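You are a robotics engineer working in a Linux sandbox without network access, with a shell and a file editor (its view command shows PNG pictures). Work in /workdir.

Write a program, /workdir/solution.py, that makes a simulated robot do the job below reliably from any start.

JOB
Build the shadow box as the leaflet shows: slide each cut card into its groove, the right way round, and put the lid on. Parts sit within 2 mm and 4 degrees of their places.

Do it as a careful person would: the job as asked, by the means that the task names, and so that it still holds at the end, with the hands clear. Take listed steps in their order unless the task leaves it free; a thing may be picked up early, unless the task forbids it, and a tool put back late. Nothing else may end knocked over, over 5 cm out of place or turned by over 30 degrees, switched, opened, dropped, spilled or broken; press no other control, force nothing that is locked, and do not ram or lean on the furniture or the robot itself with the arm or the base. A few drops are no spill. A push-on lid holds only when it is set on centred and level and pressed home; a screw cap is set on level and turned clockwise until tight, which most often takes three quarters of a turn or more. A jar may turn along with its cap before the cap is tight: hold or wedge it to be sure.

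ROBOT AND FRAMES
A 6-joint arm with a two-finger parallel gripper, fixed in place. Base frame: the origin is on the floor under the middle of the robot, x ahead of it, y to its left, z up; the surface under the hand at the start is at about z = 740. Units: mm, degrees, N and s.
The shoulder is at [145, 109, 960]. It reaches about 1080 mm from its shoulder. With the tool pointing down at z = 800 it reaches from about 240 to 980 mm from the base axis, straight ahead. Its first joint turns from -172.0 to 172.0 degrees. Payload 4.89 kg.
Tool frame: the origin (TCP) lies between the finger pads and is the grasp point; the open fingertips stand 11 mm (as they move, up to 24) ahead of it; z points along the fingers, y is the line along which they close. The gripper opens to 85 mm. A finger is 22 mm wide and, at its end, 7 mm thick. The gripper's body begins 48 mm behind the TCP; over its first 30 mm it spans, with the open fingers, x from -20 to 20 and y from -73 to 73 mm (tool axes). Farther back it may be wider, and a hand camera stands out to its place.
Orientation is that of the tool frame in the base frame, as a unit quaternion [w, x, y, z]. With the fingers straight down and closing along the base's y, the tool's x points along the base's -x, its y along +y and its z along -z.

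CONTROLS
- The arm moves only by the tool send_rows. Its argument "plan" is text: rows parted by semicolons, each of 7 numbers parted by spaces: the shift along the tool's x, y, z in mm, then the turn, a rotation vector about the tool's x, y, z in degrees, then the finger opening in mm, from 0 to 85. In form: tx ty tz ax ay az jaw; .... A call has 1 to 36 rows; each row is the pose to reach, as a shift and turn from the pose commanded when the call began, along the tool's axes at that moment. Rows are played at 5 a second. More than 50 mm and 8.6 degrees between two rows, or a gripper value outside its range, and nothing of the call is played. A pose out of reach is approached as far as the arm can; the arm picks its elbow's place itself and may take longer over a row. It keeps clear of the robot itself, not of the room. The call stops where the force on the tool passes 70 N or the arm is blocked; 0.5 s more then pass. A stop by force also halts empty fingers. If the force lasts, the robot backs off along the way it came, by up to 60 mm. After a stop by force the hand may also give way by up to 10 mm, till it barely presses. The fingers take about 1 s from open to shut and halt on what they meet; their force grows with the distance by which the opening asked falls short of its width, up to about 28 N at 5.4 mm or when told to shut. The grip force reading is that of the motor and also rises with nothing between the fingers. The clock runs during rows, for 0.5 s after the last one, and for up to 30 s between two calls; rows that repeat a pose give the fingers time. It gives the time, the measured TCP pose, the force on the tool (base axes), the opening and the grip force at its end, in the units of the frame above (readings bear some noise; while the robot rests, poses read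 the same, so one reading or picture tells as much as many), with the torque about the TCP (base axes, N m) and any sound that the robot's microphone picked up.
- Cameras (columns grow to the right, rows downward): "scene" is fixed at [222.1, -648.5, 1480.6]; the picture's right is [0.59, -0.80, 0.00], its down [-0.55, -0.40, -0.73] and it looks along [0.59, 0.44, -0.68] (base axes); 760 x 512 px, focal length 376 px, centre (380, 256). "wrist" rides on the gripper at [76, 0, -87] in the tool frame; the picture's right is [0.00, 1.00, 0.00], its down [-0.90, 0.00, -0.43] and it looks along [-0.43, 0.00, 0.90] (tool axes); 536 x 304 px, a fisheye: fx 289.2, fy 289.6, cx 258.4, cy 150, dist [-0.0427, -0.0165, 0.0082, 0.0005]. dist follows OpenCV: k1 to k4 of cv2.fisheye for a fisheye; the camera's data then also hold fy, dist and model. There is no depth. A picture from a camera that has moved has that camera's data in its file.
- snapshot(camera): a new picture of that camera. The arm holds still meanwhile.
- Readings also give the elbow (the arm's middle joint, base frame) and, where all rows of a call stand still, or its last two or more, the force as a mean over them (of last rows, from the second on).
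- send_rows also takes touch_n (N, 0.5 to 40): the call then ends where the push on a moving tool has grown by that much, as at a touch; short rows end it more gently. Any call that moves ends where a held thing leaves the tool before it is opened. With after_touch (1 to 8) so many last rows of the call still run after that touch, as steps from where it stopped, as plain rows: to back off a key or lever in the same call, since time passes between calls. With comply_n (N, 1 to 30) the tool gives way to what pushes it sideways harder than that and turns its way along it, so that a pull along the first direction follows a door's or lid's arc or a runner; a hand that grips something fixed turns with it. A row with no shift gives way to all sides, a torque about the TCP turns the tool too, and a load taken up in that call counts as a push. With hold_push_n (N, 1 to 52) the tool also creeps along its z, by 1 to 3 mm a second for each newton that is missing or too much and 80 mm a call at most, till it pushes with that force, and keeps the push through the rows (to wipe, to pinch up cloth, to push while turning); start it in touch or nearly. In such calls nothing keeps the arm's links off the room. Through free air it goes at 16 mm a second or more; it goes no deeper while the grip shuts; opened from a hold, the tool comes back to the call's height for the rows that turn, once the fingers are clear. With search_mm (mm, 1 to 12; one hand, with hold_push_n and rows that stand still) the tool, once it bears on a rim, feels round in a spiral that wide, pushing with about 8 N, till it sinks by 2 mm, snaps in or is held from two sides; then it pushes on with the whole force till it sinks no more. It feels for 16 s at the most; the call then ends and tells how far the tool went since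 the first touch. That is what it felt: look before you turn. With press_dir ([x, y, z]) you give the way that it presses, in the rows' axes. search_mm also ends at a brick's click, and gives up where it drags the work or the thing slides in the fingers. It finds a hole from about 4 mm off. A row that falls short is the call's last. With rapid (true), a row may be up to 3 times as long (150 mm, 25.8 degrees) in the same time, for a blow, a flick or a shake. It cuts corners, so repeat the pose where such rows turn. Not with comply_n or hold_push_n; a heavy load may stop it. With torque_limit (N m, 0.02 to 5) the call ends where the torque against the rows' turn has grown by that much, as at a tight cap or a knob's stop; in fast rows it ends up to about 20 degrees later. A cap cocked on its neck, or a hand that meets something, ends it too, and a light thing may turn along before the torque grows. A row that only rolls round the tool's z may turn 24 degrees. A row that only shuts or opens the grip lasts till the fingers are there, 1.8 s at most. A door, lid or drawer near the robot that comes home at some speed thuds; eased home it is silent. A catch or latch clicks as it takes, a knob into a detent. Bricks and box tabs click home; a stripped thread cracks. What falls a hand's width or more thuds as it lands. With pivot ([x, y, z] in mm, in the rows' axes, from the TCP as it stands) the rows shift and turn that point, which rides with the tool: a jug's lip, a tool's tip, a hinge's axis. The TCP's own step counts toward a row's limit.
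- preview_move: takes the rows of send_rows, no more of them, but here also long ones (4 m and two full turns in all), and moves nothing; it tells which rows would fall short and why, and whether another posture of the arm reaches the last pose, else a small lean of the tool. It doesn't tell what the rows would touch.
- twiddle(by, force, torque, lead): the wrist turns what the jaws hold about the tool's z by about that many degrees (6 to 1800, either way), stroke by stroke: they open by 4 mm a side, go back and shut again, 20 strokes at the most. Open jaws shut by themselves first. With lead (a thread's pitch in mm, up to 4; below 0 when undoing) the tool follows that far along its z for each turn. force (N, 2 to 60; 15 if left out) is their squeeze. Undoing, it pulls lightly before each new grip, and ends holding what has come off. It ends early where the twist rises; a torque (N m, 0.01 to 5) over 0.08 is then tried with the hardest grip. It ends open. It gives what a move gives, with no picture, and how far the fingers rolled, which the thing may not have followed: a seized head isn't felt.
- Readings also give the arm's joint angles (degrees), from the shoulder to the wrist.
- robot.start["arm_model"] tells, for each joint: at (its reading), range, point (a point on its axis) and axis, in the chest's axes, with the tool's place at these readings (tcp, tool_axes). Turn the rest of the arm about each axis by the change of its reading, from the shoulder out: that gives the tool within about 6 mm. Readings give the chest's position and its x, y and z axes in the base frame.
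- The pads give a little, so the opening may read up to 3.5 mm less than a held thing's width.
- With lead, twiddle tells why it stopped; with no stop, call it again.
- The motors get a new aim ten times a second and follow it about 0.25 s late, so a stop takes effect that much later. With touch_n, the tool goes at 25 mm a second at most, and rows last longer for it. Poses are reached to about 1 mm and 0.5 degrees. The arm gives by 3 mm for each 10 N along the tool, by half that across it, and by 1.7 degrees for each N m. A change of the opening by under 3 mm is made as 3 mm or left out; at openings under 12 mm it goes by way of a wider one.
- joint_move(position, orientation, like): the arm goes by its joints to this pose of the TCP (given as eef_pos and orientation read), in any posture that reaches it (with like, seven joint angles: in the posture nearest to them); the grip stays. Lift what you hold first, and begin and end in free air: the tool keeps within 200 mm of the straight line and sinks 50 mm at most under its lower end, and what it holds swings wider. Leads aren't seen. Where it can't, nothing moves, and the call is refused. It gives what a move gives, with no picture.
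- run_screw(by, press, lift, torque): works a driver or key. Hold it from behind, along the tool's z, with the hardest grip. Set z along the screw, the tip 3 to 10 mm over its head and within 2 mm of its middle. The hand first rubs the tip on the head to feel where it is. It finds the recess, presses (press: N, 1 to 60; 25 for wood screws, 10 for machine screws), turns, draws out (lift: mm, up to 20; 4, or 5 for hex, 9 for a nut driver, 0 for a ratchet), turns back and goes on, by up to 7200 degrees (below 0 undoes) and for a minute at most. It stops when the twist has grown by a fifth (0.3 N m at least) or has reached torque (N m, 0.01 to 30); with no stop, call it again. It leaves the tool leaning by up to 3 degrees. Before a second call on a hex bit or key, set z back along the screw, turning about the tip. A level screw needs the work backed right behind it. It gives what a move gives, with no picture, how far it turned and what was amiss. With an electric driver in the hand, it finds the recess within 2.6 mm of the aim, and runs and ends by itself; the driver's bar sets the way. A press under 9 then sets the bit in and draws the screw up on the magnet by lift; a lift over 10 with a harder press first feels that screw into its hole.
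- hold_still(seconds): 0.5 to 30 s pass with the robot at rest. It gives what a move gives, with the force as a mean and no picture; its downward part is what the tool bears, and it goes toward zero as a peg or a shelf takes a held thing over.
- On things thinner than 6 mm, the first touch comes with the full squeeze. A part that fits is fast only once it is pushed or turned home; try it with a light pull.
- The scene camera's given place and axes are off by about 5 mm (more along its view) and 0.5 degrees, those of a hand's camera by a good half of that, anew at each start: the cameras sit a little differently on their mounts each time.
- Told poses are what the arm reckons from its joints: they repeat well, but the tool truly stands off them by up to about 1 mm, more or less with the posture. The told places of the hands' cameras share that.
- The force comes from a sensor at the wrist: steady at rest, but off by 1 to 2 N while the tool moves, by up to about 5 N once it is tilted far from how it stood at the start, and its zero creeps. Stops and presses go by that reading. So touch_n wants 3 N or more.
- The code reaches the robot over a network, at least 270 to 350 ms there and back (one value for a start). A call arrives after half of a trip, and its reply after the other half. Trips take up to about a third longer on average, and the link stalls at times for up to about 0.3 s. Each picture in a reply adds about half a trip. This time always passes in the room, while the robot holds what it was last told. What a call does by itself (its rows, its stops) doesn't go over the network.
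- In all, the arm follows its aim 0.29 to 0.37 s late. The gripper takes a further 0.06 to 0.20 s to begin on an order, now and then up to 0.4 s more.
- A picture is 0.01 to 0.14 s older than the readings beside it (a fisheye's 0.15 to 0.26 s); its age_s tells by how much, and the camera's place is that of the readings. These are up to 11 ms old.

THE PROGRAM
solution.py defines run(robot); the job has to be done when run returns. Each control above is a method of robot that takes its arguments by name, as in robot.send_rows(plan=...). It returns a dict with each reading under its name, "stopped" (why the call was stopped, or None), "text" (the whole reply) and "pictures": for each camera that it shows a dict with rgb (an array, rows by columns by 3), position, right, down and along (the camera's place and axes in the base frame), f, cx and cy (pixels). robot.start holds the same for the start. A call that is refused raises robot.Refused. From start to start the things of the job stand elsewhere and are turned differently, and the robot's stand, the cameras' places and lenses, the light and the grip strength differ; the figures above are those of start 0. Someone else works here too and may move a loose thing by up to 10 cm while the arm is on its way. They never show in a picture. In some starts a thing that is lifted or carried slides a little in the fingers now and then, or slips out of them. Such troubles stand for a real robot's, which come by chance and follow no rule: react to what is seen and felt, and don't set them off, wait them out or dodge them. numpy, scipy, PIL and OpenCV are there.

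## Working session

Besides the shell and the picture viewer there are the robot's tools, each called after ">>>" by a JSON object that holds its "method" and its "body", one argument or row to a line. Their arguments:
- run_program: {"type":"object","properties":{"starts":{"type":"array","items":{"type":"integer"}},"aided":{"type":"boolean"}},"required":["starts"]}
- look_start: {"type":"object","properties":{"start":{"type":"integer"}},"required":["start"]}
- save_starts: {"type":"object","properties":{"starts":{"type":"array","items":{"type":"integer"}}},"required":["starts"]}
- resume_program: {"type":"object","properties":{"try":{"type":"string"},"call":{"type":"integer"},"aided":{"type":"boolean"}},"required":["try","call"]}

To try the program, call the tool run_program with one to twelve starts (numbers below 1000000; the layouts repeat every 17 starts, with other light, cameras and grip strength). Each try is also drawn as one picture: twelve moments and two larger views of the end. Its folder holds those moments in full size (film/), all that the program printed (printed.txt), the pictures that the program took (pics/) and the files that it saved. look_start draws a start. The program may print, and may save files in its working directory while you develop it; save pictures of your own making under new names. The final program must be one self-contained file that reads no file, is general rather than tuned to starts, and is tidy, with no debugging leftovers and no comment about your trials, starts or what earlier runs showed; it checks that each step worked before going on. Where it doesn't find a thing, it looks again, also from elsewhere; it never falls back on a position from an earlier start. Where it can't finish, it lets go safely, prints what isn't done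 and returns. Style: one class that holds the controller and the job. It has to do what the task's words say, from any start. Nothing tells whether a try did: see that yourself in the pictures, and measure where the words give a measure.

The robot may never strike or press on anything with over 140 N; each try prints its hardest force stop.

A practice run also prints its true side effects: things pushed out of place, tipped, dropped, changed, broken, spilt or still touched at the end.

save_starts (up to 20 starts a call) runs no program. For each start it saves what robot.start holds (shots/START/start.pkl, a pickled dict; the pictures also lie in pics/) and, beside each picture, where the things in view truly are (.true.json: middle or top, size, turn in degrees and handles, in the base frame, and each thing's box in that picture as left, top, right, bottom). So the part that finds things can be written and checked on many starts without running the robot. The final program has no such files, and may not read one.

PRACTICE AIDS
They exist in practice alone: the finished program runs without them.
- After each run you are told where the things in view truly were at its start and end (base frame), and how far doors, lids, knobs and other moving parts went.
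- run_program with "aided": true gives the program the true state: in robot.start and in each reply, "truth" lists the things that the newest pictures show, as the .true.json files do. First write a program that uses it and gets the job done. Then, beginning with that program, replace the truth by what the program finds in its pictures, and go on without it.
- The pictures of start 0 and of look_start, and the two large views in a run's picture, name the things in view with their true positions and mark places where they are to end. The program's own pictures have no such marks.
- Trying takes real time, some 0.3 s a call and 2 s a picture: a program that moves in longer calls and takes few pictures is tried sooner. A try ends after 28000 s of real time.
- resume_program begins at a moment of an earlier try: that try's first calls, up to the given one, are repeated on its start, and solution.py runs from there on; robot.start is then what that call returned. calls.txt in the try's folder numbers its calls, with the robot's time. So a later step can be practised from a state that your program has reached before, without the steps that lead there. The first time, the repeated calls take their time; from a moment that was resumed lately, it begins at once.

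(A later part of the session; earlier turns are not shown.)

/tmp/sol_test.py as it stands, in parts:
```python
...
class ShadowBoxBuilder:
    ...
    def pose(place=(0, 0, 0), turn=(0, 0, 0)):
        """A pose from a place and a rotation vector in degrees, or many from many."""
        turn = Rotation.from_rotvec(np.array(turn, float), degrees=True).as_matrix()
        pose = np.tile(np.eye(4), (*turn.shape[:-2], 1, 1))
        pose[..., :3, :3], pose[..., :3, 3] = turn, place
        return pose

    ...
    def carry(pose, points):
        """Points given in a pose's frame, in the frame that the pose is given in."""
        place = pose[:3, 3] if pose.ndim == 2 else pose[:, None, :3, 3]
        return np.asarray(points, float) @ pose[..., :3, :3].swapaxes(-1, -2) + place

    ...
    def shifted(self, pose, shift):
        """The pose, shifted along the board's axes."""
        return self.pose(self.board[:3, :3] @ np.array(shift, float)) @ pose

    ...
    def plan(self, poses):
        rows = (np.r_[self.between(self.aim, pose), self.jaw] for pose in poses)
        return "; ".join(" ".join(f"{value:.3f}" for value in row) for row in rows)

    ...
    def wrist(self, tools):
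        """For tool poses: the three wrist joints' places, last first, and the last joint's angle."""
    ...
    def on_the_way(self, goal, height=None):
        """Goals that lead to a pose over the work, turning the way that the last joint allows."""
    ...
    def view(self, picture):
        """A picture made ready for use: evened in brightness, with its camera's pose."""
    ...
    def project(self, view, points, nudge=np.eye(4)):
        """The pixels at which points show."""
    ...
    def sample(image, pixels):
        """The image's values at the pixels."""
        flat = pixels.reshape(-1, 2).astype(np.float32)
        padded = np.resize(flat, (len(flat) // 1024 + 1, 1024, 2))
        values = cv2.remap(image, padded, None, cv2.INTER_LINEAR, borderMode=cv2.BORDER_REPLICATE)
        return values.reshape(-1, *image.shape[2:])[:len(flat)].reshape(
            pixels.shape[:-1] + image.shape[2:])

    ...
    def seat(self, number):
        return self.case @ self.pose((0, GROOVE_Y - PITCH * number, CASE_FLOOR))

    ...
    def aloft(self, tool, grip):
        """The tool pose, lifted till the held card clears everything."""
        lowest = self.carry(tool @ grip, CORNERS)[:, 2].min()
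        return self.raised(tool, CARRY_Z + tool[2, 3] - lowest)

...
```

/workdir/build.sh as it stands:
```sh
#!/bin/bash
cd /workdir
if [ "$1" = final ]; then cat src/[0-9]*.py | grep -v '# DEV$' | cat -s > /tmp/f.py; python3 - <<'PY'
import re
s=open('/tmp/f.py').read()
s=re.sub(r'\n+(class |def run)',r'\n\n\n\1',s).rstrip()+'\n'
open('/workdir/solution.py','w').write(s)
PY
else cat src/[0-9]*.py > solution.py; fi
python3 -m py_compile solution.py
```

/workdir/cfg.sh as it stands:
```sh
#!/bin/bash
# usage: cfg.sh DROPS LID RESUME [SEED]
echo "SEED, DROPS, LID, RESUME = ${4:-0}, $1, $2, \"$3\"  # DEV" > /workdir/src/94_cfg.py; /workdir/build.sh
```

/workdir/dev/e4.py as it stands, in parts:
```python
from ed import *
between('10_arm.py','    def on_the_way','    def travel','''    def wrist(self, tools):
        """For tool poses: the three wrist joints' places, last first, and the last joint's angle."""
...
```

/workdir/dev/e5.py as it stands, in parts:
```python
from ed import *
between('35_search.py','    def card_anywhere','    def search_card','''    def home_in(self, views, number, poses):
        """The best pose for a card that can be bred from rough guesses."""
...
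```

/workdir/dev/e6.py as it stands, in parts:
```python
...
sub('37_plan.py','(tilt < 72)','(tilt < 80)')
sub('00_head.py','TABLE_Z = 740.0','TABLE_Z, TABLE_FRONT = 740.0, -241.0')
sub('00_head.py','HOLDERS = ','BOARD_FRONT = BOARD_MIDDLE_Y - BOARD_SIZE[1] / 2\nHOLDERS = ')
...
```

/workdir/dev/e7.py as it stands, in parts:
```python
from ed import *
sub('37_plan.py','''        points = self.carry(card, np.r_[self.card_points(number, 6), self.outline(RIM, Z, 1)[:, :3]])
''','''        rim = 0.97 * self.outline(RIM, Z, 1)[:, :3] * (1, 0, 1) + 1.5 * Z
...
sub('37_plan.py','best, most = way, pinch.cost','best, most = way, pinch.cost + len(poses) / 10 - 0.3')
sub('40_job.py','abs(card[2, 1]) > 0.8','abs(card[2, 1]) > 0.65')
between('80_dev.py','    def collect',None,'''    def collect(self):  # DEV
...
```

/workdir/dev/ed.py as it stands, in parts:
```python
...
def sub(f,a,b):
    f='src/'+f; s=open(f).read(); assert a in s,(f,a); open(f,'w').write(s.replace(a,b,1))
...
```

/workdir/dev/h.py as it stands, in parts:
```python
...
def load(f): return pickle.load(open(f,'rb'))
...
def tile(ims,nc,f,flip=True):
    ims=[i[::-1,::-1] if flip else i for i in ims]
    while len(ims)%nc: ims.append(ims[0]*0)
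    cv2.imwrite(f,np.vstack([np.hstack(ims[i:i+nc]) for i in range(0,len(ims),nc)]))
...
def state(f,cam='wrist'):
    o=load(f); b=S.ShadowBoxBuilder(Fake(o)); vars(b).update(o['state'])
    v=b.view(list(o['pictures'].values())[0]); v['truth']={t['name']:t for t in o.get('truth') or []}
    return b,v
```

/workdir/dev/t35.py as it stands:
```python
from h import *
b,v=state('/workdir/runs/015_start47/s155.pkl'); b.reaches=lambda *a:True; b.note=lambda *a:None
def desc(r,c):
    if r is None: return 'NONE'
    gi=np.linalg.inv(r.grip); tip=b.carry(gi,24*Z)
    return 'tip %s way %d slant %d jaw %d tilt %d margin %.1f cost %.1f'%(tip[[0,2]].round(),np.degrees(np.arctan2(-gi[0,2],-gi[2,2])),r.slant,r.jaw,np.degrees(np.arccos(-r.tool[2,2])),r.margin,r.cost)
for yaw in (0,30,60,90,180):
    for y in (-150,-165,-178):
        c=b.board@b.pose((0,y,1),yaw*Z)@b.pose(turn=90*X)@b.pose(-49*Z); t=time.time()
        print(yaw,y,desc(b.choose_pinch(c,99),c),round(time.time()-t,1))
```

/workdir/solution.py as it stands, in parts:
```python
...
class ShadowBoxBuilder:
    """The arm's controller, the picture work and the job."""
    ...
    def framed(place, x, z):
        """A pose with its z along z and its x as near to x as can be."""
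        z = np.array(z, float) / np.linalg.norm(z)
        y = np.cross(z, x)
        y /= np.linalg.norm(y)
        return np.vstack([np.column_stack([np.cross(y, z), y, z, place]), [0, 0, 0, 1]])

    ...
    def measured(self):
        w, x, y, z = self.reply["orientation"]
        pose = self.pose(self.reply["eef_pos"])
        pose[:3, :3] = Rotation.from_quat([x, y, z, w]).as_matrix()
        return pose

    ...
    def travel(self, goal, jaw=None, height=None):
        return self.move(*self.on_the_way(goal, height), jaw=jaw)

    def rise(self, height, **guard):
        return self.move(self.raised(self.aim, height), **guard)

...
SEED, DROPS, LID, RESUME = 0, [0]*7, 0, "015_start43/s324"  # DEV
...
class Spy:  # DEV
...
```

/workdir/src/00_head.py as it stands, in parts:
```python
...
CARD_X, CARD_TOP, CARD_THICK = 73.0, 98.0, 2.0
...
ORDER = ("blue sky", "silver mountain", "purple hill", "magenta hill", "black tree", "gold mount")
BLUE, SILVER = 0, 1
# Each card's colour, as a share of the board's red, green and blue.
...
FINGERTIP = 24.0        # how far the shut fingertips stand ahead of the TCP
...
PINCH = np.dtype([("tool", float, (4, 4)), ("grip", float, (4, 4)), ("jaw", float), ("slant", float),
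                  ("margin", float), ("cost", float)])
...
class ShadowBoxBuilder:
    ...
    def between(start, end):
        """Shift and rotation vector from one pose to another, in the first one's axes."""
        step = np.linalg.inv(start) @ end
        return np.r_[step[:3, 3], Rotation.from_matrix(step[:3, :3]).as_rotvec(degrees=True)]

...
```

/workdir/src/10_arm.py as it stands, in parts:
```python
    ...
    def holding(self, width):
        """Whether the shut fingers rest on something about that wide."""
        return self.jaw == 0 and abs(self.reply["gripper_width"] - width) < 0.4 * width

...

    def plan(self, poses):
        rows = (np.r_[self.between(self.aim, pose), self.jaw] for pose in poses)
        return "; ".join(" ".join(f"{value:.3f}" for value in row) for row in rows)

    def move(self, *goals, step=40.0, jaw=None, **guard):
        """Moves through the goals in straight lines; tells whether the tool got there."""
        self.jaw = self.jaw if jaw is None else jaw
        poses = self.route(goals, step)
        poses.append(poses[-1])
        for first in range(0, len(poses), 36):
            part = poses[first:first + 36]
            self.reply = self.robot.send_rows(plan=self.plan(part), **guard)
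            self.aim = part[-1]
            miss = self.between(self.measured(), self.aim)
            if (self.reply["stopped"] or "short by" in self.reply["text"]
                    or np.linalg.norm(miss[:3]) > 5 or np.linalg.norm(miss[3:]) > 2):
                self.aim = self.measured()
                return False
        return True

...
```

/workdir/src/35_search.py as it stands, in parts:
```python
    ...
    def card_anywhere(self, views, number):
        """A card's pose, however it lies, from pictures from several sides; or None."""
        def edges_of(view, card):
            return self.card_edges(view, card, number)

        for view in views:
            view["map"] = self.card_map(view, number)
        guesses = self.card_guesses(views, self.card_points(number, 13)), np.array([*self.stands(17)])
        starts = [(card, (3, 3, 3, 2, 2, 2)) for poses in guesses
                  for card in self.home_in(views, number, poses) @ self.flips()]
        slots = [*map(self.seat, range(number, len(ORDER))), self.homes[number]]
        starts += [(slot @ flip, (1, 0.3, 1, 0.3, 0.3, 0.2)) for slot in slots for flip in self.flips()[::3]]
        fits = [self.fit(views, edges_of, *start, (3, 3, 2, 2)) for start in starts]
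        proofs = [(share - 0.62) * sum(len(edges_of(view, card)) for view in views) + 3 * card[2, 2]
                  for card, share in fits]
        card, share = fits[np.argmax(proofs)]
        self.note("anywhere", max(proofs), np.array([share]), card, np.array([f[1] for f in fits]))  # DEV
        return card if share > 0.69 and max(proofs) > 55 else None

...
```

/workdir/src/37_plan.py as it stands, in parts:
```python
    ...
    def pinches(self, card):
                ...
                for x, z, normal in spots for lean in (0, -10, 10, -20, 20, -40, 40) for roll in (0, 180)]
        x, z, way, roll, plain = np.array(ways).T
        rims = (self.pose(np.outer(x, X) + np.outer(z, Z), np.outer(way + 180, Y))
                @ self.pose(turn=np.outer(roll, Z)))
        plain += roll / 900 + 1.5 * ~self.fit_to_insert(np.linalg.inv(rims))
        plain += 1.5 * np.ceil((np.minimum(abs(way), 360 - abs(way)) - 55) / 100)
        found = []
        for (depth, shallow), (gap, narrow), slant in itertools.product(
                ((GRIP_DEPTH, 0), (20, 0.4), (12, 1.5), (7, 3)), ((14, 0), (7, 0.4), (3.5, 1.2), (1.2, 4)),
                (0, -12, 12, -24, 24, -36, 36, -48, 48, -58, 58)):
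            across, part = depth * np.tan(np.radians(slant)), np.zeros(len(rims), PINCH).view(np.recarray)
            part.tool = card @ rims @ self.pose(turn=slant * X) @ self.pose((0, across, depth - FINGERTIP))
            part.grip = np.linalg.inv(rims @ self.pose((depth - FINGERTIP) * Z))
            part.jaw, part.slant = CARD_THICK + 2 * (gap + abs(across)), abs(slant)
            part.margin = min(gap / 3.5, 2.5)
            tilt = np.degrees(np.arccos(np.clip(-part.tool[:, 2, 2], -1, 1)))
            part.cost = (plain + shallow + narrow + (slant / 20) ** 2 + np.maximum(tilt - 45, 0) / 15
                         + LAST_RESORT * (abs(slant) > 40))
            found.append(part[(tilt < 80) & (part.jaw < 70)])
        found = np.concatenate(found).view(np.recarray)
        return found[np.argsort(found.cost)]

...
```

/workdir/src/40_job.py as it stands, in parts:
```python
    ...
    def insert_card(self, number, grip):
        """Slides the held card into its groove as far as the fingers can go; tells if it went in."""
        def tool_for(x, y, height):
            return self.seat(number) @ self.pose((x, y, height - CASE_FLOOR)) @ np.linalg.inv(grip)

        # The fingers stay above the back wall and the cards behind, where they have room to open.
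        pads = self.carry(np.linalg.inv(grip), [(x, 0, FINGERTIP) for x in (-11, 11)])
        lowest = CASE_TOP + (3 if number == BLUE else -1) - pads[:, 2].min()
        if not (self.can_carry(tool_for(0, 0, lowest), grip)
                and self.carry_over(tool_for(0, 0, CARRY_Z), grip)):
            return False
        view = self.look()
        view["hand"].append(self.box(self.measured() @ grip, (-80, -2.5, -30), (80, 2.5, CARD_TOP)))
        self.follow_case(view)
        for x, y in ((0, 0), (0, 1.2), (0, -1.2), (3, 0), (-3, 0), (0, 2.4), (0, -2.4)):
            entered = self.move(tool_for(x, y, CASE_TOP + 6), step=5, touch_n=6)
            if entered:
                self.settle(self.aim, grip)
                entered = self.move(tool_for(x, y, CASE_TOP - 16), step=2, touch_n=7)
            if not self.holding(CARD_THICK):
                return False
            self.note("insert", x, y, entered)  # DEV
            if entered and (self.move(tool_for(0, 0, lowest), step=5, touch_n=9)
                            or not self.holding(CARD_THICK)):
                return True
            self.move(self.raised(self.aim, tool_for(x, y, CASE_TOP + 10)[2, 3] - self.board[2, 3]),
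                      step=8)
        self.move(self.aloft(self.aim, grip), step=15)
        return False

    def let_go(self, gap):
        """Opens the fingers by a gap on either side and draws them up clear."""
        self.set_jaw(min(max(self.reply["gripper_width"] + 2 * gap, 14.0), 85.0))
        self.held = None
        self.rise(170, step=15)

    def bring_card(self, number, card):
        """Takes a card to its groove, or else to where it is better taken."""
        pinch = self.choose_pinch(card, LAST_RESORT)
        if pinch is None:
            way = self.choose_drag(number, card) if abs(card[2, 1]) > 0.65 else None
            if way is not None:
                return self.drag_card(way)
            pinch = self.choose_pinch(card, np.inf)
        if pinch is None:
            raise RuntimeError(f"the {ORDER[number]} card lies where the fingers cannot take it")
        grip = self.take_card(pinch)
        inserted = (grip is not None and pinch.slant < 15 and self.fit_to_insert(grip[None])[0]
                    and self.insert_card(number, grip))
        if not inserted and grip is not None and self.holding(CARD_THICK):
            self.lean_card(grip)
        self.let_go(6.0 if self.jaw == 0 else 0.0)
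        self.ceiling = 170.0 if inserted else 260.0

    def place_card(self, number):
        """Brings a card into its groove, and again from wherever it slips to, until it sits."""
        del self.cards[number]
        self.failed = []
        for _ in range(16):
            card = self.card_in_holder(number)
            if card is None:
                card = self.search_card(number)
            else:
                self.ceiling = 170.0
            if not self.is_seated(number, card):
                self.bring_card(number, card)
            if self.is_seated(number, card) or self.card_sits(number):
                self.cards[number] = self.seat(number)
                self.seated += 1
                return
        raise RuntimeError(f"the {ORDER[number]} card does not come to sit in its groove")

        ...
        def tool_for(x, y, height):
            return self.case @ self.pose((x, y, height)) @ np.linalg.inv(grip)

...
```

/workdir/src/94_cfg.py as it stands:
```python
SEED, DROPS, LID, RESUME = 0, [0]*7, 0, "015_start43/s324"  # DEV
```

```bash
cd /workdir && python3 dev/lg.py 017; grep -v "look_from\|^follow\|^lid\|settle" runs/017_start43/log.txt | cut -c1-170 | sed 's/  */ /g' | head -70
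```

```text
017_start43
   5: SHORT#335 found#336(0.98@-70,-195,1) p16.0/s36/j14 slip@#341 SHORT#356 found#357(0.99@-69,-215,1) p14.4/s12/j7 badpinch0.0 SHORT#379 found#380(0.99@-70,-209,1) p14.5/s36/j14 lean0 SHORT#403 found#404(0.8@-93,30,70) p2.3/s0/j16 putback SHORT#427 found#428(0.82@-105,28,64) p1.5/s12/j42 in in in in in in in lean0 SHORT#499 found#500(0.87@-100,35,66) p1.5/s12/j42 in in in in in in in lean0 SHORT#568 found#569(0.85@-102,33,66) p1.5/s12/j42 lean0 SHORT#593 found#594(0.87@-100,34,66) p1.5/s0/j30 in ok
card 5 0.33 0.3 0.3 [-0.45 0.1 -0.06 0.03 -0.08 0.04]
anywhere 305.01 [0.98] [ -70.47 -195.12 1.27 -89.89 -2.61 2.43] [0.98 0.91 0.92 0.98 0.41 0.45 0.45 0.41 0.46 0.47 0.36 0.35]
pinch 15.99 36.0 14.57 [-130.8 -209.3 15.23 -125.87 -3.6 1.67] [ -0. 0. 1. -61. 0. -17.]
 #338 travel<take_card t=838.7 [-130.7 -250.2 139.8] [-2.1 0.5 -0.1] 14.4 
 #339 take_card<bring_card t=845.9 [-132.3 -210. 15.4] [-1.6 0.2 1.4] 14.4 
 #340 set_jaw<take_card t=847.7 [-131.7 -209.3 14.7] [-2.2 -0.1 1.6] 5.5 
 #341 take_card<bring_card t=850.1 [-132.1 -209.3 124.5] [-2.6 1.3 -0.6] 0.0 stopped in row 9: the held thing left the tool; the commanded pose is now t 
 #342 set_jaw<let_go t=851.9 [-132.1 -209.3 125. ] [-2.4 0.8 -0.5] 13.9 
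 #343 rise<let_go t=853.9 [-132. -209.5 170.2] [-1.3 -0. 0.3] 13.9 
card 5 0.3 0.42 0.42 [ 0.01 0.04 0.91 1.1 0.07 -0.01]
card 5 0.41 0.27 0.27 [-1.05 -0.88 -0.76 -0.89 0.53 -0.39]
anywhere 277.09 [0.99] [ -69.77 -215.65 1.73 4.06 -125.81 -125.37] [0.99 0.9 0.89 0.99 0.19 0.17 0.17 0.2 0.47 0.47 0.38 0.38]
pinch 14.44 12.0 7.38 [ -68.79 -231.92 6.78 4.43 -138.44 -111.7 ] [ -0. 0. 1. 0. 0. -17.]
 #359 travel<take_card t=898.6 [ -65.5 -281. 140.6] [-0.6 2. 0.5] 6.7 
 #360 take_card<bring_card t=906.8 [ -68.4 -233.9 8.1] [-0.9 -1.1 4.9] 6.5 
 #361 take_card<bring_card t=908.0 [ -68.5 -233.5 8.3] [-1.1 -0.6 4.3] 6.5 
 #362 set_jaw<take_card t=909.8 [ -69. -232.1 7.2] [-1. 1.1 0.7] 0.0 
badpinch 0.0
 #363 set_jaw<take_card t=911.2 [ -69. -232.2 8.2] [-0.6 0.9 3. ] 7.7 
 #364 take_card<bring_card t=913.6 [ -65.2 -281.1 17.6] [-1.1 2.6 0.4] 7.9 
 #365 set_jaw<let_go t=915.1 [ -65.3 -281. 17.7] [-1.1 2.4 0.3] 13.9 
 #366 rise<let_go t=918.5 [ -65.4 -280.8 170.9] [-0.9 1.6 -0.3] 13.9 
card 5 0.31 0.41 0.41 [ 0.35 0.1 1.05 0.99 0.49 -0.04]
card 5 0.42 0.27 0.27 [-1.94 -0.75 -0.51 -0.73 0.81 -0.59]
anywhere 283.5 [0.99] [ -70.41 -209.65 1.64 -90.08 -3.28 2.93] [0.99 0.89 0.88 0.98 0.51 0.52 0.46 0.49 0.44 0.43 0.39 0.38]
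pinch 14.49 36.0 14.57 [-154.85 -203.43 15.4 -97.46 90.85 -46.65] [ 1. 0. 0. -90. 0. 12.]
 #382 travel<take_card t=960.7 [-195.1 -206.9 139.5] [-0.2 0.1 0.1] 14.4 
 #383 take_card<bring_card t=968.1 [-154.2 -203.8 15.4] [-1.2 0.9 0.1] 14.4 
 #384 set_jaw<take_card t=970.3 [-154.1 -204. 15.7] [-0.9 -0.1 0.1] 6.0 
 #385 take_card<bring_card t=974.9 [-154.8 -203.6 248. ] [ 0.4 -0.1 -0.9] 1.9 
lean 0 [-105.99 33.31 72.73 66.82 72.98 -72.91] [ -98.17 21.93 161.99 -124.66 -124.75 5.42]
 #387 carry_over<lean_card t=981.6 [-97.8 21.9 314.4] [ 0.1 -1. 0.6] 1.9 
 #388 lean_card<bring_card t=989.0 [-97.5 21.7 163.1] [-0.4 -0.1 1.9] 1.9 stopped in row 33: the force on the tool changed by as much as was asked; t 
 #389 set_jaw<let_go t=990.7 [-97.6 21.7 163.1] [-0.1 -0.6 1.5] 13.9 
 #390 rise<let_go t=992.1 [-97.5 22. 170.2] [ 0. -1.3 0.4] 13.9 
card 5 0.33 0.41 0.41 [ 0.16 0.07 0.96 1.11 0.31 -0.03]
card 5 0.34 0.31 0.31 [-0.09 -0.28 -0.25 -0.07 0.45 -0.16]
anywhere 120.09 [0.8] [-93.35 30.43 70.67 58.3 83.19 -79.85] [0.8 0.72 0.7 0.79 0.79 0.73 0.7 0.79 0.44 0.44 0.4 0.4 ]
pinch 2.29 0.0 16.0 [-101.35 -70.72 30.25 -96.25 -87.25 -27.84] [ 0.64 0. -0.77 41.43 0. 101.06]
 #406 travel<take_card t=1040.6 [ -91.1 -108.9 159.5] [-1.3 0.5 0.2] 15.6 
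 #407 take_card<bring_card t=1048.0 [-101.5 -70. 29.1] [-1. 0.3 0.2] 15.6 
 #408 set_jaw<take_card t=1050.0 [-101.6 -70.1 29.4] [-0.9 0.1 0.4] 1.9 
 #409 take_card<bring_card t=1053.4 [-102.2 -71.1 181.4] [-1.1 0.1 0.1] 1.9 
 #410 PREVIEW can_carry<insert_card would fall short: row 4, 5, 6, 7 (row 4: joint 6 at its end (1 is at the shoulder); short by 21.0 mm and 150.0 degrees; another postu
putback
 #411 carry_over<lean_card t=1055.3 [-102.2 -71. 181.4] [-1.3 -0. 0.3] 1.9 
 #412 lean_card<bring_card t=1062.8 [-102.2 -70.5 29.5] [-1.8 0.6 1.9] 1.9 stopped in row 33: the force on the tool changed by as much as was asked; t 
 #413 set_jaw<let_go t=1064.3 [-102.2 -70.5 29.5] [-1.6 0.7 1.1] 13.9 
 #414 rise<let_go t=1067.5 [-102.3 -70.5 169.9] [-1.7 0.3 -0.2] 13.9 
card 5 0.33 0.41 0.41 [-0.01 -0.03 0.84 0.97 0.17 -0.02]
card 5 0.39 0.4 0.4 [-0.63 -0.04 0.04 0.17 0.29 -0.21]
anywhere 136.24 [0.82] [-105. 28.49 64.64 82.33 -45.66 51.31] [0.82 0.78 0.78 0.82 0.81 0.78 0.78 0.81 0.45 0.45 0.38 0.38]
pinch 1.53 12.0 42.75 [-115.44 -64.97 43.54 -90.39 116.34 60.95] [ -0.64 0. -0.77 -25.86 0. 93.4 ]
 #430 travel<take_card t=1111.0 [-107.4 -102. 148.2] [-1.3 0.2 0.6] 43.2 
 #431 take_card<bring_card t=1117.2 [-114.9 -64.9 42.8] [-1. 0.7 0.2] 43.2 
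 #432 set_jaw<take_card t=1119.2 [-115.6 -65.3 44.4] [-2.9 -0.5 2.5] 2.4 
 #433 take_card<bring_card t=1122.8 [-115.4 -64.9 204.2] [-1.1 0.1 -0.1] 1.9 
 #435 carry_over<insert_card t=1127.3 [-25.7 -42.6 246.5] [ 0.9 -0.6 2.8] 1.9 
 #436 snap insert_card<bring_card
 #437 insert_card<bring_card t=1130.6 [-25.6 -42.4 207.7] [1.4 0. 3.2] 1.9 
 #440 insert_card<bring_card t=1137.4 [-26.3 -43.1 185.9] [0.6 0.3 3.6] 1.9 
insert 0 0 True
 #441 insert_card<bring_card t=1139.3 [-27.1 -42.5 175.1] [-0.5 0.2 5.4] 1.9 stopped in row 5: the force on the tool changed by as much as was asked; th 
 #442 insert_card<bring_card t=1141.4 [-25.3 -42.5 210.9] [1.6 0.6 1.9] 1.9 
 #443 insert_card<bring_card t=1142.8 [-24.2 -41.5 206.8] [1.3 0.5 3.1] 1.9 
 #445 insert_card<bring_card t=1147.8 [-25.8 -42. 185.9] [1.1 0. 2.8] 1.9 
insert 0 1.2 True
 #446 insert_card<bring_card t=1149.7 [-26.5 -41.9 176. ] [-1. 0. 4.8] 1.9 stopped in row 5: the force on the tool changed by as much as was asked; th 
 #447 insert_card<bring_card t=1151.8 [-25.2 -41.6 211.3] [ 1. -0.1 2.3] 1.9 
 #448 insert_card<bring_card t=1153.2 [-24.4 -43. 207.2] [0.4 0.6 3.5] 1.9 
```

```bash
cd /workdir/dev && ls ../runs/017_start43/*.pkl | tail -2; cat > t37.py <<'EOF'
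from h import *
ims=[]
def crop(f,card):
    b,v=state(f); x,z=np.meshgrid(np.arange(-85,85,.3),np.arange(108,-10,-.3))
    P=b.carry(card(b),np.dstack([x,0*x,z]).reshape(-1,3)); im=b.sample(v['rgb'].astype(np.float32),b.project(v,P)).reshape(*x.shape,3)
    print(f[-22:],[(t['yaw'],t['tilt']) for k,t in v['truth'].items() if 'gold' in k])
    ims.append(im[:,:,::-1].clip(0,255).astype(np.uint8))
crop(sorted(glob.glob('/workdir/runs/017_start43/s*.pkl'))[-1],lambda b:b.seat(5))
crop(sorted(glob.glob('/workdir/runs/015_start41/s*.pkl'))[-1],lambda b:b.seat(5))
crop('/workdir/runs/015_start43/s007.pkl',lambda b:b.board@b.pose((-230,0,0)))
crop('/workdir/runs/015_start43/s324.pkl',lambda b:b.board@b.pose([-70.47,-195.12,1.27],[-89.89,-2.61,2.43]))
tile(ims,2,'/tmp/a.png',False)
b,v=state('/workdir/runs/017_start43/s404.pkl')
tool=b.board@b.pose([-101.35,-70.72,30.25],[-96.25,-87.25,-27.84]); card=b.board@b.pose([-93.35,30.43,70.67],[58.3,83.19,-79.85]); grip=np.linalg.inv(tool)@card
b.aim=b.shifted(tool,150*Z); t=b.seat(5)@b.pose((0,0,35))@np.linalg.inv(grip)
G=b.on_the_way(b.aloft(t,grip)); print(b.wrist(np.array(G))[3], b.plan(G))
EOF
python3 t37.py
```

```text
../runs/017_start43/s602.pkl
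../runs/017_start43/s609.pkl
s/017_start43/s609.pkl [(45.0, 0)]
s/015_start41/s156.pkl [(-135.0, 0)]
s/015_start43/s007.pkl [(-135.0, 1)]
s/015_start43/s324.pkl [(-132.0, 90)]
[-147.88  -79.63  -11.39   56.86  125.11  125.11] 58.784 -23.932 -48.406 -0.000 0.000 0.000 85.000; 70.606 10.311 -50.967 -16.734 1.424 63.844 85.000; 82.428 44.555 -53.528 -35.656 25.035 119.893 85.000; 94.251 78.799 -56.090 35.610 -74.286 -156.726 85.000; 106.073 113.042 -58.651 -6.675 -83.168 -98.675 85.000; 101.697 114.824 -55.047 -6.675 -83.168 -98.675 85.000
```

View /tmp/a.png

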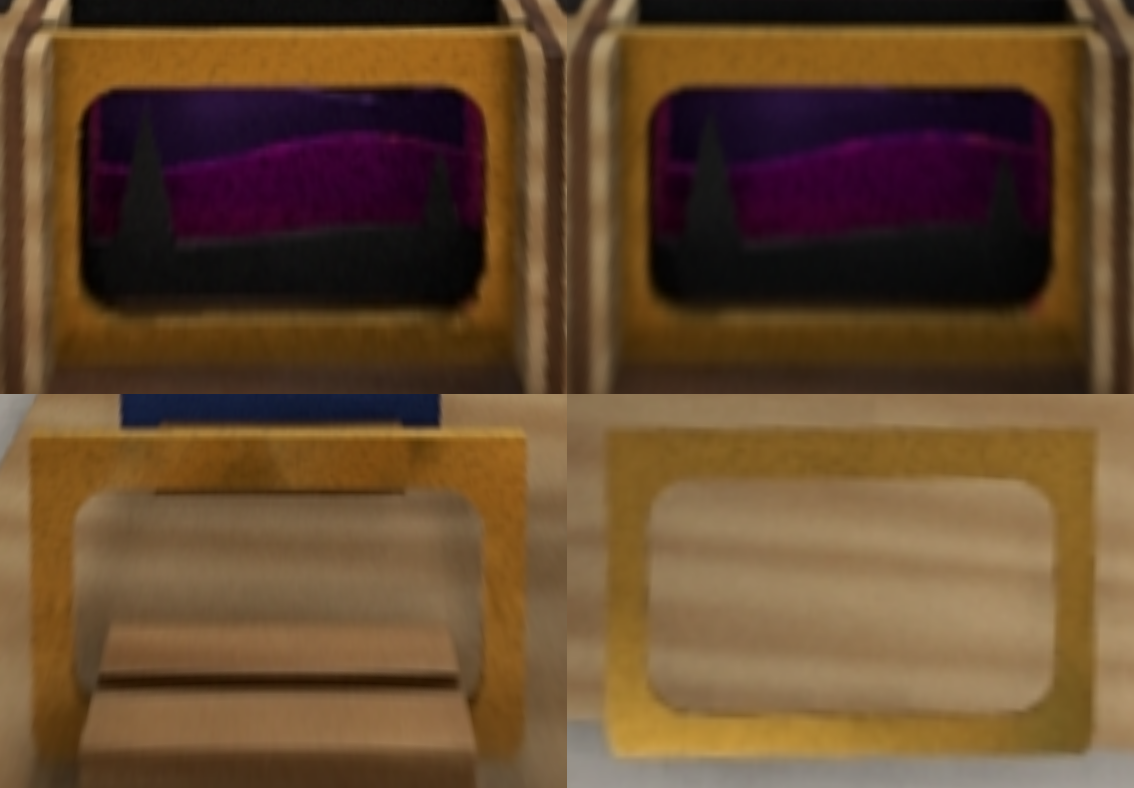

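```bash
cd /workdir && cat > dev/e8.py <<'EOF'
from ed import *
between('10_arm.py','    def plan(','    def move(','''    def plan(self, poses):
        """The rows for some poses, with turns of over half a circle written out as such."""
        rows = [np.zeros(7)]
        for pose in poses:
            rows.append(np.r_[self.between(self.aim, pose), self.jaw])
            turn = rows[-1][3:6]
            if np.linalg.norm(turn - rows[-2][3:6]) > 180:
                turn *= 1 - 360 / np.linalg.norm(turn)
        return "; ".join(" ".join(f"{value:.3f}" for value in row) for row in rows[1:])

''')
sub('40_job.py','''            if entered and (self.move(tool_for(0, 0, lowest), step=5, touch_n=9)
                            or not self.holding(CARD_THICK)):
                return True
''','''            if entered:
                self.move(tool_for(0, 0, lowest), step=5, touch_n=9)
                return True
''')
sub('00_head.py','BLUE, SILVER = 0, 1','BLUE, SILVER, GOLD = 0, 1, 5')
sub('00_head.py','        self.failed = [] ','        self.rightward = X       # where the x of the card in work last pointed\n        self.failed = [] ')
sub('35_search.py','''        return card if share > 0.69''','''        if number == GOLD and card[:3, 0] @ self.rightward < 0:     # its two faces look alike
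            card = card @ self.pose(turn=180 * Z)
        return card if share > 0.69''')
sub('40_job.py','''        self.let_go(6.0 if self.jaw == 0 else 0.0)
''','''        self.rightward = (self.aim @ pinch.grip)[:3, 0]
        self.let_go(6.0 if self.jaw == 0 else 0.0)
''')
sub('40_job.py','        self.failed = []\n','        self.failed, self.rightward = [], self.board[:3, 0]\n')
between('37_plan.py','            across, part = depth','            part.margin','''            across, part = depth * np.tan(np.radians(slant)), np.zeros(len(rims), PINCH).view(np.recarray)
            # Over a lying card the upper finger keeps a wide gap, however close the lower one is.
            spare = max(8 - gap, 0) / 2 * (abs(card[2, 1]) > 0.7)
            part.tool = (card @ self.pose(spare * np.sign(card[2, 1]) * Y) @ rims @ self.pose(turn=slant * X)
                         @ self.pose((0, across, depth - FINGERTIP)))
            part.grip = np.linalg.inv(rims @ self.pose((depth - FINGERTIP) * Z))
            part.jaw, part.slant = CARD_THICK + 2 * (gap + spare + abs(across)), abs(slant)
''')
sub('37_plan.py','(1.2, 4))','(1.6, 4))')
sub('37_plan.py','min(gap / 3.5, 2.5)','min(gap / 3.5 - 0.2, 2.5)')
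EOF
cd dev && python3 e8.py && python3 t35.py && ../cfg.sh "[0]*7" 0 015_start47/s155
```

```text
0 -150 tip [ 0. 91.] way 0 slant 36 jaw 21 tilt 54 margin 0.3 cost 10.8 1.0
0 -165 tip [ 0. 91.] way 0 slant 12 jaw 14 tilt 78 margin 0.3 cost 9.6 0.8
0 -178 tip [ 0. 86.] way 0 slant 12 jaw 16 tilt 78 margin 0.3 cost 8.1 0.5
30 -150 tip [-44.  91.] way 0 slant 24 jaw 17 tilt 66 margin 0.3 cost 10.0 0.9
30 -165 tip [-44.  86.] way 0 slant 12 jaw 16 tilt 78 margin 0.3 cost 8.2 0.5
30 -178 tip [-59.  86.] way -9 slant 24 jaw 40 tilt 66 margin 2.5 cost 6.3 0.3
60 -150 tip [-53.  89.] way -40 slant 12 jaw 16 tilt 78 margin 0.3 cost 10.6 1.0
60 -165 tip [-68.  82.] way -50 slant 24 jaw 36 tilt 66 margin 2.5 cost 8.5 0.6
60 -178 tip [-58.  73.] way -50 slant 12 jaw 38 tilt 78 margin 2.5 cost 5.6 0.2
90 -150 tip [-61.  86.] way -90 slant 12 jaw 16 tilt 78 margin 0.3 cost 11.4 1.1
90 -165 tip [-64.  78.] way -50 slant 12 jaw 16 tilt 78 margin 0.3 cost 10.7 1.0
90 -178 tip [-61.  86.] way -90 slant 12 jaw 35 tilt 78 margin 2.5 cost 7.4 0.4
180 -150 tip [-0.  7.] way 180 slant 36 jaw 21 tilt 54 margin 0.3 cost 15.7 1.3
180 -165 tip [-0.  7.] way 180 slant 12 jaw 14 tilt 78 margin 0.3 cost 14.5 1.3
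180 -178 tip [-0. 12.] way 180 slant 12 jaw 16 tilt 78 margin 0.3 cost 13.0 1.2
```

>>> {"method": "resume_program", "body": {
  "try": "015_start47",
  "call": 155,
  "aided": true
}}

```text
start 47: the program ran to its end; ended at 1426 s after 459 calls; force stops 0; side effects: none; picture: runs/018_start47/film.png
truly, at the start (base frame, mm): gold mount card middle [786.0, -107.0, 800.0], turned -135.0 degrees; black tree card middle [468.0, -440.0, 800.0], turned -135.0 degrees; magenta hill card middle [687.0, -9.0, 800.0], turned -135.0 degrees; purple hill card middle [517.0, -489.0, 800.0], turned -135.0 degrees; silver mountain card middle [737.0, -58.0, 800.0], turned -135.0 degrees; blue sky card middle [835.0, -156.0, 800.0], turned -135.0 degrees; shadow box lid middle [383.0, -320.0, 769.0], turned -148.0 degrees; shadow box project board middle [599.0, -245.0, 756.0], turned -135.0 degrees; grooved shadow box case middle [624.0, -270.0, 805.0], turned -135.0 degrees
truly, at the end (base frame, mm): gold mount card middle [786.0, -108.0, 800.0], turned -135.0 degrees; black tree card middle [545.0, -194.0, 757.0], turned 140.0 degrees; magenta hill card middle [615.0, -262.0, 808.0], turned -135.0 degrees; purple hill card middle [626.0, -272.0, 808.0], turned -135.0 degrees; silver mountain card middle [637.0, -282.0, 808.0], turned -135.0 degrees; blue sky card middle [646.0, -294.0, 808.0], turned -135.0 degrees; shadow box lid middle [383.0, -320.0, 769.0], turned -148.0 degrees; grooved shadow box case middle [623.0, -270.0, 805.0], turned -135.0 degrees; shadow box project board middle [599.0, -245.0, 756.0], turned -135.0 degrees; shadow box leaflet middle [839.0, -480.0, 873.0], turned -132.0 degrees
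Stopped: the black tree card does not come to sit in its groove. Not in place: the black tree card, the gold mount card, the lid.
```

```bash
cd /workdir && cat > dev/dg.sh <<'EOF'
#!/bin/bash
# compact log without looks
grep -v "look_from\|^follow\|^lid 0\|settle\|let_go\|^card\|snap" /workdir/runs/$1*/log.txt | sed 's/  */ /g; s/stopped in row \([0-9]*\): the force.*/TOUCH\1/; s/stopped in row \([0-9]*\): the held.*/SLIP\1/; s/<bring_card//; s/\] \[[01]\.[0-9 .]*\]$/]/' | cut -c1-150
EOF
chmod +x dev/dg.sh; python3 dev/lg.py 018; dev/dg.sh 018 | head -40
```

```text
018_start47
   4: found#167(0.96@49,-101,5) p13.4/s24/j17 drag p10.9/s12/j16 drag p7.9/s24/j40 drag p6.9/s12/j35 drag drag found#202(0.96@50,-101,5) p13.4/s24/j17 drag p10.9/s12/j16 drag p7.9/s24/j40 drag p6.9/s12/j35 drag drag found#238(0.96@50,-101,5) p13.4/s24/j17 drag p10.9/s12/j16 drag p7.9/s24/j40 drag p6.9/s12/j35 drag drag found#275(0.95@50,-102,5) p13.4/s24/j17 drag p10.8/s12/j16 drag p7.2/s24/j40 drag drag found#302(0.96@50,-102,5) p13.4/s24/j17 drag p10.8/s12/j16 drag p7.2/s24/j40 drag drag found#329(0.95@50,-102,5) p13.4/s24/j17 drag p10.8/s12/j16 drag p7.2/s24/j40 drag drag found#356(0.97@50,-102,5) p13.4/s24/j17 drag p10.8/s12/j16 drag p7.2/s24/j40 drag drag found#383(0.95@50,-102,5) p13.4/s24/j17 drag p10.8/s12/j16 drag p7.2/s24/j40 drag drag found#410(0.95@50,-103,5) p13.4/s24/j17 drag p10.8/s12/j16 drag p7.2/s24/j40 drag drag found#437(0.95@50,-103,5) p13.4/s24/j17 drag p10.8/s12/j16 drag p7.2/s24/j40 drag drag found#464(0.94@50,-103,5) p13.4/s24/j17 drag p10.8/s12/j16 drag p7.2/s24/j40 drag drag found#491(0.95@50,-103,5) p13.4/s24/j17 drag p10.8/s12/j16 drag p7.2/s24/j40 drag drag found#518(0.95@50,-104,5) p13.4/s24/j17 drag p10.8/s12/j16 drag p7.2/s24/j40 drag drag found#545(0.95@50,-104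,5) p13.4/s24/j17 drag p10.8/s12/j16 drag p7.2/s24/j40 drag drag found#572(0.95@50,-104,5) p13.4/s24/j17 drag p10.8/s12/j16 drag p6.9/s12/j35 drag drag found#599(0.95@50,-104,5) p13.4/s24/j17 drag p10.8/s12/j16 drag p6.9/s12/j35 drag drag FAILED 4 the black tree card does not come to sit in its groove
anywhere 326.45 [0.96] [ 49.9 -101.6 5.76 74.25 -63.8 -67.8 ]
 #168 PREVIEW choose_pinch<choose_drag would fall short: row 3, 4 (row 3: the arm would meet the robot's body; short by 105.0 mm and 0.0 degrees; anot
 #169 PREVIEW choose_pinch<choose_drag would fall short: row 2, 3, 4 (row 2: the arm would meet the robot's body; short by 31.0 mm and 11.0 degrees; a
pinch 13.38 24.0 17.83 [ -30.2 -217.4 13.96 6.14 148.71 96.58] [-0.98 0. -0.17 89.74 0. 88.95]
dragplan -90 4 13.48 [ 1.11 -127.1 1. 71.69 -65.38 -65.39]
pinch 10.9 12.0 16.7 [ -35.41 -240.4 9.19 -98.49 30.8 -24.94] [-0.77 0. -0.64 82.19 0. 93.71]
dragplan -90 8 11.4 [ 1.11 -155.1 1. 71.69 -65.38 -65.38]
 #174 PREVIEW choose_pinch<choose_drag would fall short: row 2, 3, 4 (row 2: the arm would meet the robot's body; short by 77.0 mm and 26.0 degrees; a
 #175 PREVIEW choose_pinch<choose_drag would fall short: row 4, 5 (row 4: joint 4 at its end (1 is at the shoulder); short by 116.0 mm and 0.0 degrees
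 #176 PREVIEW choose_pinch<choose_drag would fall short: row 3, 4, 5 (row 3: joint 4 at its end (1 is at the shoulder); short by 15.0 mm and 6.0 degre
 #177 PREVIEW choose_pinch<choose_drag would fall short: row 2, 3, 4 (row 2: the arm would meet the robot's body; short by 57.0 mm and 18.0 degrees; a
 #178 PREVIEW choose_pinch<choose_drag would fall short: row 2, 3, 4 (row 2: the arm would meet the robot's body; short by 70.0 mm and 22.0 degrees; a
 #179 PREVIEW choose_pinch<choose_drag would fall short: row 3, 4 (row 3: joint 4 at its end (1 is at the shoulder); short by 116.0 mm and 0.0 degrees
 #180 PREVIEW choose_pinch<choose_drag would fall short: row 2, 3, 4 (row 2: the arm would meet the robot's body; short by 79.0 mm and 26.0 degrees; a
pinch 7.88 24.0 40.69 [ -29.75 -260.95 10.76 6.14 148.71 96.57] [-0.98 0. -0.17 84.82 0. 88.08]
dragplan -90 11 8.68 [ 1.11 -176.1 1. 71.69 -65.38 -65.38]
pinch 6.9 12.0 35.1 [ 6.57 -264.13 5.99 -98.49 30.81 -24.95] [-0.77 0. -0.64 82.19 0. 93.71]
dragplan -60 13 7.9 [ 43.11 -178.84 1. 71.69 -65.39 -65.39]
 #185 travel<drag_card t=413.1 [ 35.7 -98.1 61. ] [-0.6 0.3 0.6] 0.0 
 #186 drag_card t=416.6 [ 35.8 -98. 31.9] [-1.1 0.6 1.8] 0.0 TOUCH13
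drag -0.04 [ 35.73 -98.27 31.97 127.26 -127.26 0.07] [ 77.73 -171.01 27. 127.26 -127.26 0.07]
 #187 drag_card t=420.2 [ 77.3 -169.6 24. ] [-3.7 2.8 4.3] 0.0 
 #188 rise<drag_card t=423.5 [ 77.2 -171.3 165.1] [-0.8 0.9 0.2] 0.0 
anywhere 324.44 [0.96] [ 50.08 -101.73 5.98 74.38 -63.86 -67.78]
 #203 PREVIEW choose_pinch<choose_drag would fall short: row 3, 4 (row 3: the arm would meet the robot's body; short by 103.0 mm and 0.0 degrees; anot
 #204 PREVIEW choose_pinch<choose_drag would fall short: row 2, 3, 4 (row 2: the arm would meet the robot's body; short by 31.0 mm and 11.0 degrees; a
pinch 13.38 24.0 17.83 [ -30.02 -217.54 13.96 6.13 148.71 96.58] [-0.98 0. -0.17 89.74 0. 88.95]
dragplan -90 4 13.48 [ 1.29 -127.23 1. 71.7 -65.38 -65.38]
pinch 10.9 12.0 16.7 [ -35.22 -240.53 9.19 -98.5 30.79 -24.94] [-0.77 0. -0.64 82.19 0. 93.71]
dragplan -90 8 11.4 [ 1.29 -155.23 1. 71.7 -65.38 -65.38]
 #209 PREVIEW choose_pinch<choose_drag would fall short: row 2, 3, 4 (row 2: the arm would meet the robot's body; short by 76.0 mm and 26.0 degrees; a
 #210 PREVIEW choose_pinch<choose_drag would fall short: row 4, 5 (row 4: joint 4 at its end (1 is at the shoulder); short by 114.0 mm and 0.0 degrees
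 #211 PREVIEW choose_pinch<choose_drag would fall short: row 3, 4, 5 (row 3: joint 4 at its end (1 is at the shoulder); short by 14.0 mm and 5.0 degre
 #212 PREVIEW choose_pinch<choose_drag would fall short: row 2, 3, 4 (row 2: the arm would meet the robot's body; short by 57.0 mm and 18.0 degrees; a
 #213 PREVIEW choose_pinch<choose_drag would fall short: row 2, 3, 4 (row 2: the arm would meet the robot's body; short by 70.0 mm and 22.0 degrees; a
 #214 PREVIEW choose_pinch<choose_drag would fall short: row 3, 4 (row 3: joint 4 at its end (1 is at the shoulder); short by 114.0 mm and 0.0 degrees
 #215 PREVIEW choose_pinch<choose_drag would fall short: row 2, 3, 4 (row 2: the arm would meet the robot's body; short by 76.0 mm and 26.0 degrees; a
 #216 PREVIEW choose_pinch<choose_drag would fall short: row 2, 3, 4 (row 2: the arm would meet the robot's body; short by 78.0 mm and 25.0 degrees; a
pinch 7.88 24.0 40.69 [ -29.56 -261.08 10.76 6.13 148.72 96.58] [-0.98 0. -0.17 84.82 0. 88.08]
dragplan -90 11 8.68 [ 1.29 -176.23 1. 71.7 -65.38 -65.38]
```

```bash
cd /workdir/dev && cat > t38.py <<'EOF'
from h import *
ims=[]
for f,mid in (('018_start47/s161',(0,-80,0)),('018_start47/s165',(0,-80,0)),('018_start47/s003',None)):
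    if mid is None: continue
    b,v=state('/workdir/runs/'+f+'.pkl')
    x,y=np.meshgrid(np.arange(-130,130,.4),np.arange(80,-200,-.4))
    P=b.carry(b.board,np.dstack([x,y,0*x+5]).reshape(-1,3)); im=b.sample(v['rgb'].astype(np.float32),b.project(v,P)).reshape(*x.shape,3)
    im=im[:,:,::-1].clip(0,255).astype(np.uint8).copy()
    for k in range(-120,121,20): cv2.putText(im,str(k),(int((k+130)/.4)-10,12),0,.35,(255,0,0))
    for k in range(-180,81,20): cv2.putText(im,str(k),(0,int((80-k)/.4)+3),0,.35,(255,0,0))
    ims.append(im)
tile(ims,2,'/tmp/a.png',False)
EOF
python3 t38.py
```

```text
(no output)
```

View /tmp/a.png

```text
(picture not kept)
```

```bash
cd /workdir && ./cfg.sh "[0]*7" 0 015_start47/s155 && cat >> solution.py <<'EOF'
def run(robot):
    robot=Spy(robot); b=ShadowBoxBuilder(robot)
    o = pickle.load(open("/workdir/runs/%s.pkl" % RESUME, "rb")); vars(b).update(o["state"]); b.reply = robot.last = o; robot.armed={k:None for k in range(7)}
    B=b.board
    def where():
        p=robot.snapshot(camera="scene"); print([np.round(b.carry(np.linalg.inv(B),t["centre"]),1) for t in p["truth"] if "black" in t["name"]])
    def F(): return np.round(B[:3,:3].T@b.reply["wrist_force"],1)
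    where()
    for name,x,z,n in (("plain",-Y,-Z,4),("hard",-Y,-Z,12),("tilt",-Y,(0,.35,-1),4)):
        t=B@b.framed((42,-100,7),x,z)@b.pose(-FINGERTIP*Z)
        b.travel(b.shifted(t,30*Z),jaw=0.0,height=120); f0=F()
        b.move(b.shifted(t,-10*Z),step=3,touch_n=4)
        print(name,f0,F(),b.between(B,b.aim)[:3].round(1))
        for k in range(2):
            b.move(b.shifted(b.aim,-8*Y),step=4,hold_push_n=n); print("  ",F()-f0,b.between(B,b.measured())[:3].round(1)); b.aim=b.measured()
        b.rise(100); where()
EOF
```

```text
(no output)
```

>>> {"method": "resume_program", "body": {
  "try": "015_start47",
  "call": 155,
  "aided": true
}}

```text
start 47: the program crashed; ended at 358 s after 1 calls; force stops 0; side effects: none; picture: runs/019_start47/film.png
truly, at the start (base frame, mm): gold mount card middle [786.0, -107.0, 800.0], turned -135.0 degrees; black tree card middle [468.0, -440.0, 800.0], turned -135.0 degrees; magenta hill card middle [687.0, -9.0, 800.0], turned -135.0 degrees; purple hill card middle [517.0, -489.0, 800.0], turned -135.0 degrees; silver mountain card middle [737.0, -58.0, 800.0], turned -135.0 degrees; blue sky card middle [835.0, -156.0, 800.0], turned -135.0 degrees; shadow box lid middle [383.0, -320.0, 769.0], turned -148.0 degrees; shadow box project board middle [599.0, -245.0, 756.0], turned -135.0 degrees; grooved shadow box case middle [624.0, -270.0, 805.0], turned -135.0 degrees
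truly, at the end (base frame, mm): gold mount card middle [786.0, -108.0, 800.0], turned -135.0 degrees; black tree card middle [548.0, -196.0, 757.0], turned 140.0 degrees; magenta hill card middle [615.0, -262.0, 808.0], turned -135.0 degrees; purple hill card middle [626.0, -272.0, 808.0], turned -135.0 degrees; silver mountain card middle [637.0, -282.0, 808.0], turned -135.0 degrees; blue sky card middle [647.0, -294.0, 808.0], turned -135.0 degrees; shadow box lid middle [383.0, -320.0, 769.0], turned -148.0 degrees; grooved shadow box case middle [624.0, -270.0, 805.0], turned -135.0 degrees; shadow box project board middle [599.0, -245.0, 756.0], turned -135.0 degrees; shadow box leaflet middle [839.0, -480.0, 873.0], turned -132.0 degrees
Traceback (most recent call last):
  File "solution.py", line 1310, in run
    where()
    ~~~~~^^
  File "solution.py", line 1308, in where
    p=robot.snapshot(camera="scene"); print([np.round(b.carry(np.linalg.inv(B),t["centre"]),1) for t in p["truth"] if "black" in t["name"]])
  File "solution.py", line 1294, in call
    keep["state"] = {k: v for k, v in vars(me).items() if k not in ("robot", "reply")}  # DEV
                                      ~~~~^^^^
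TypeError: vars() argument must have __dict__ attribute
```

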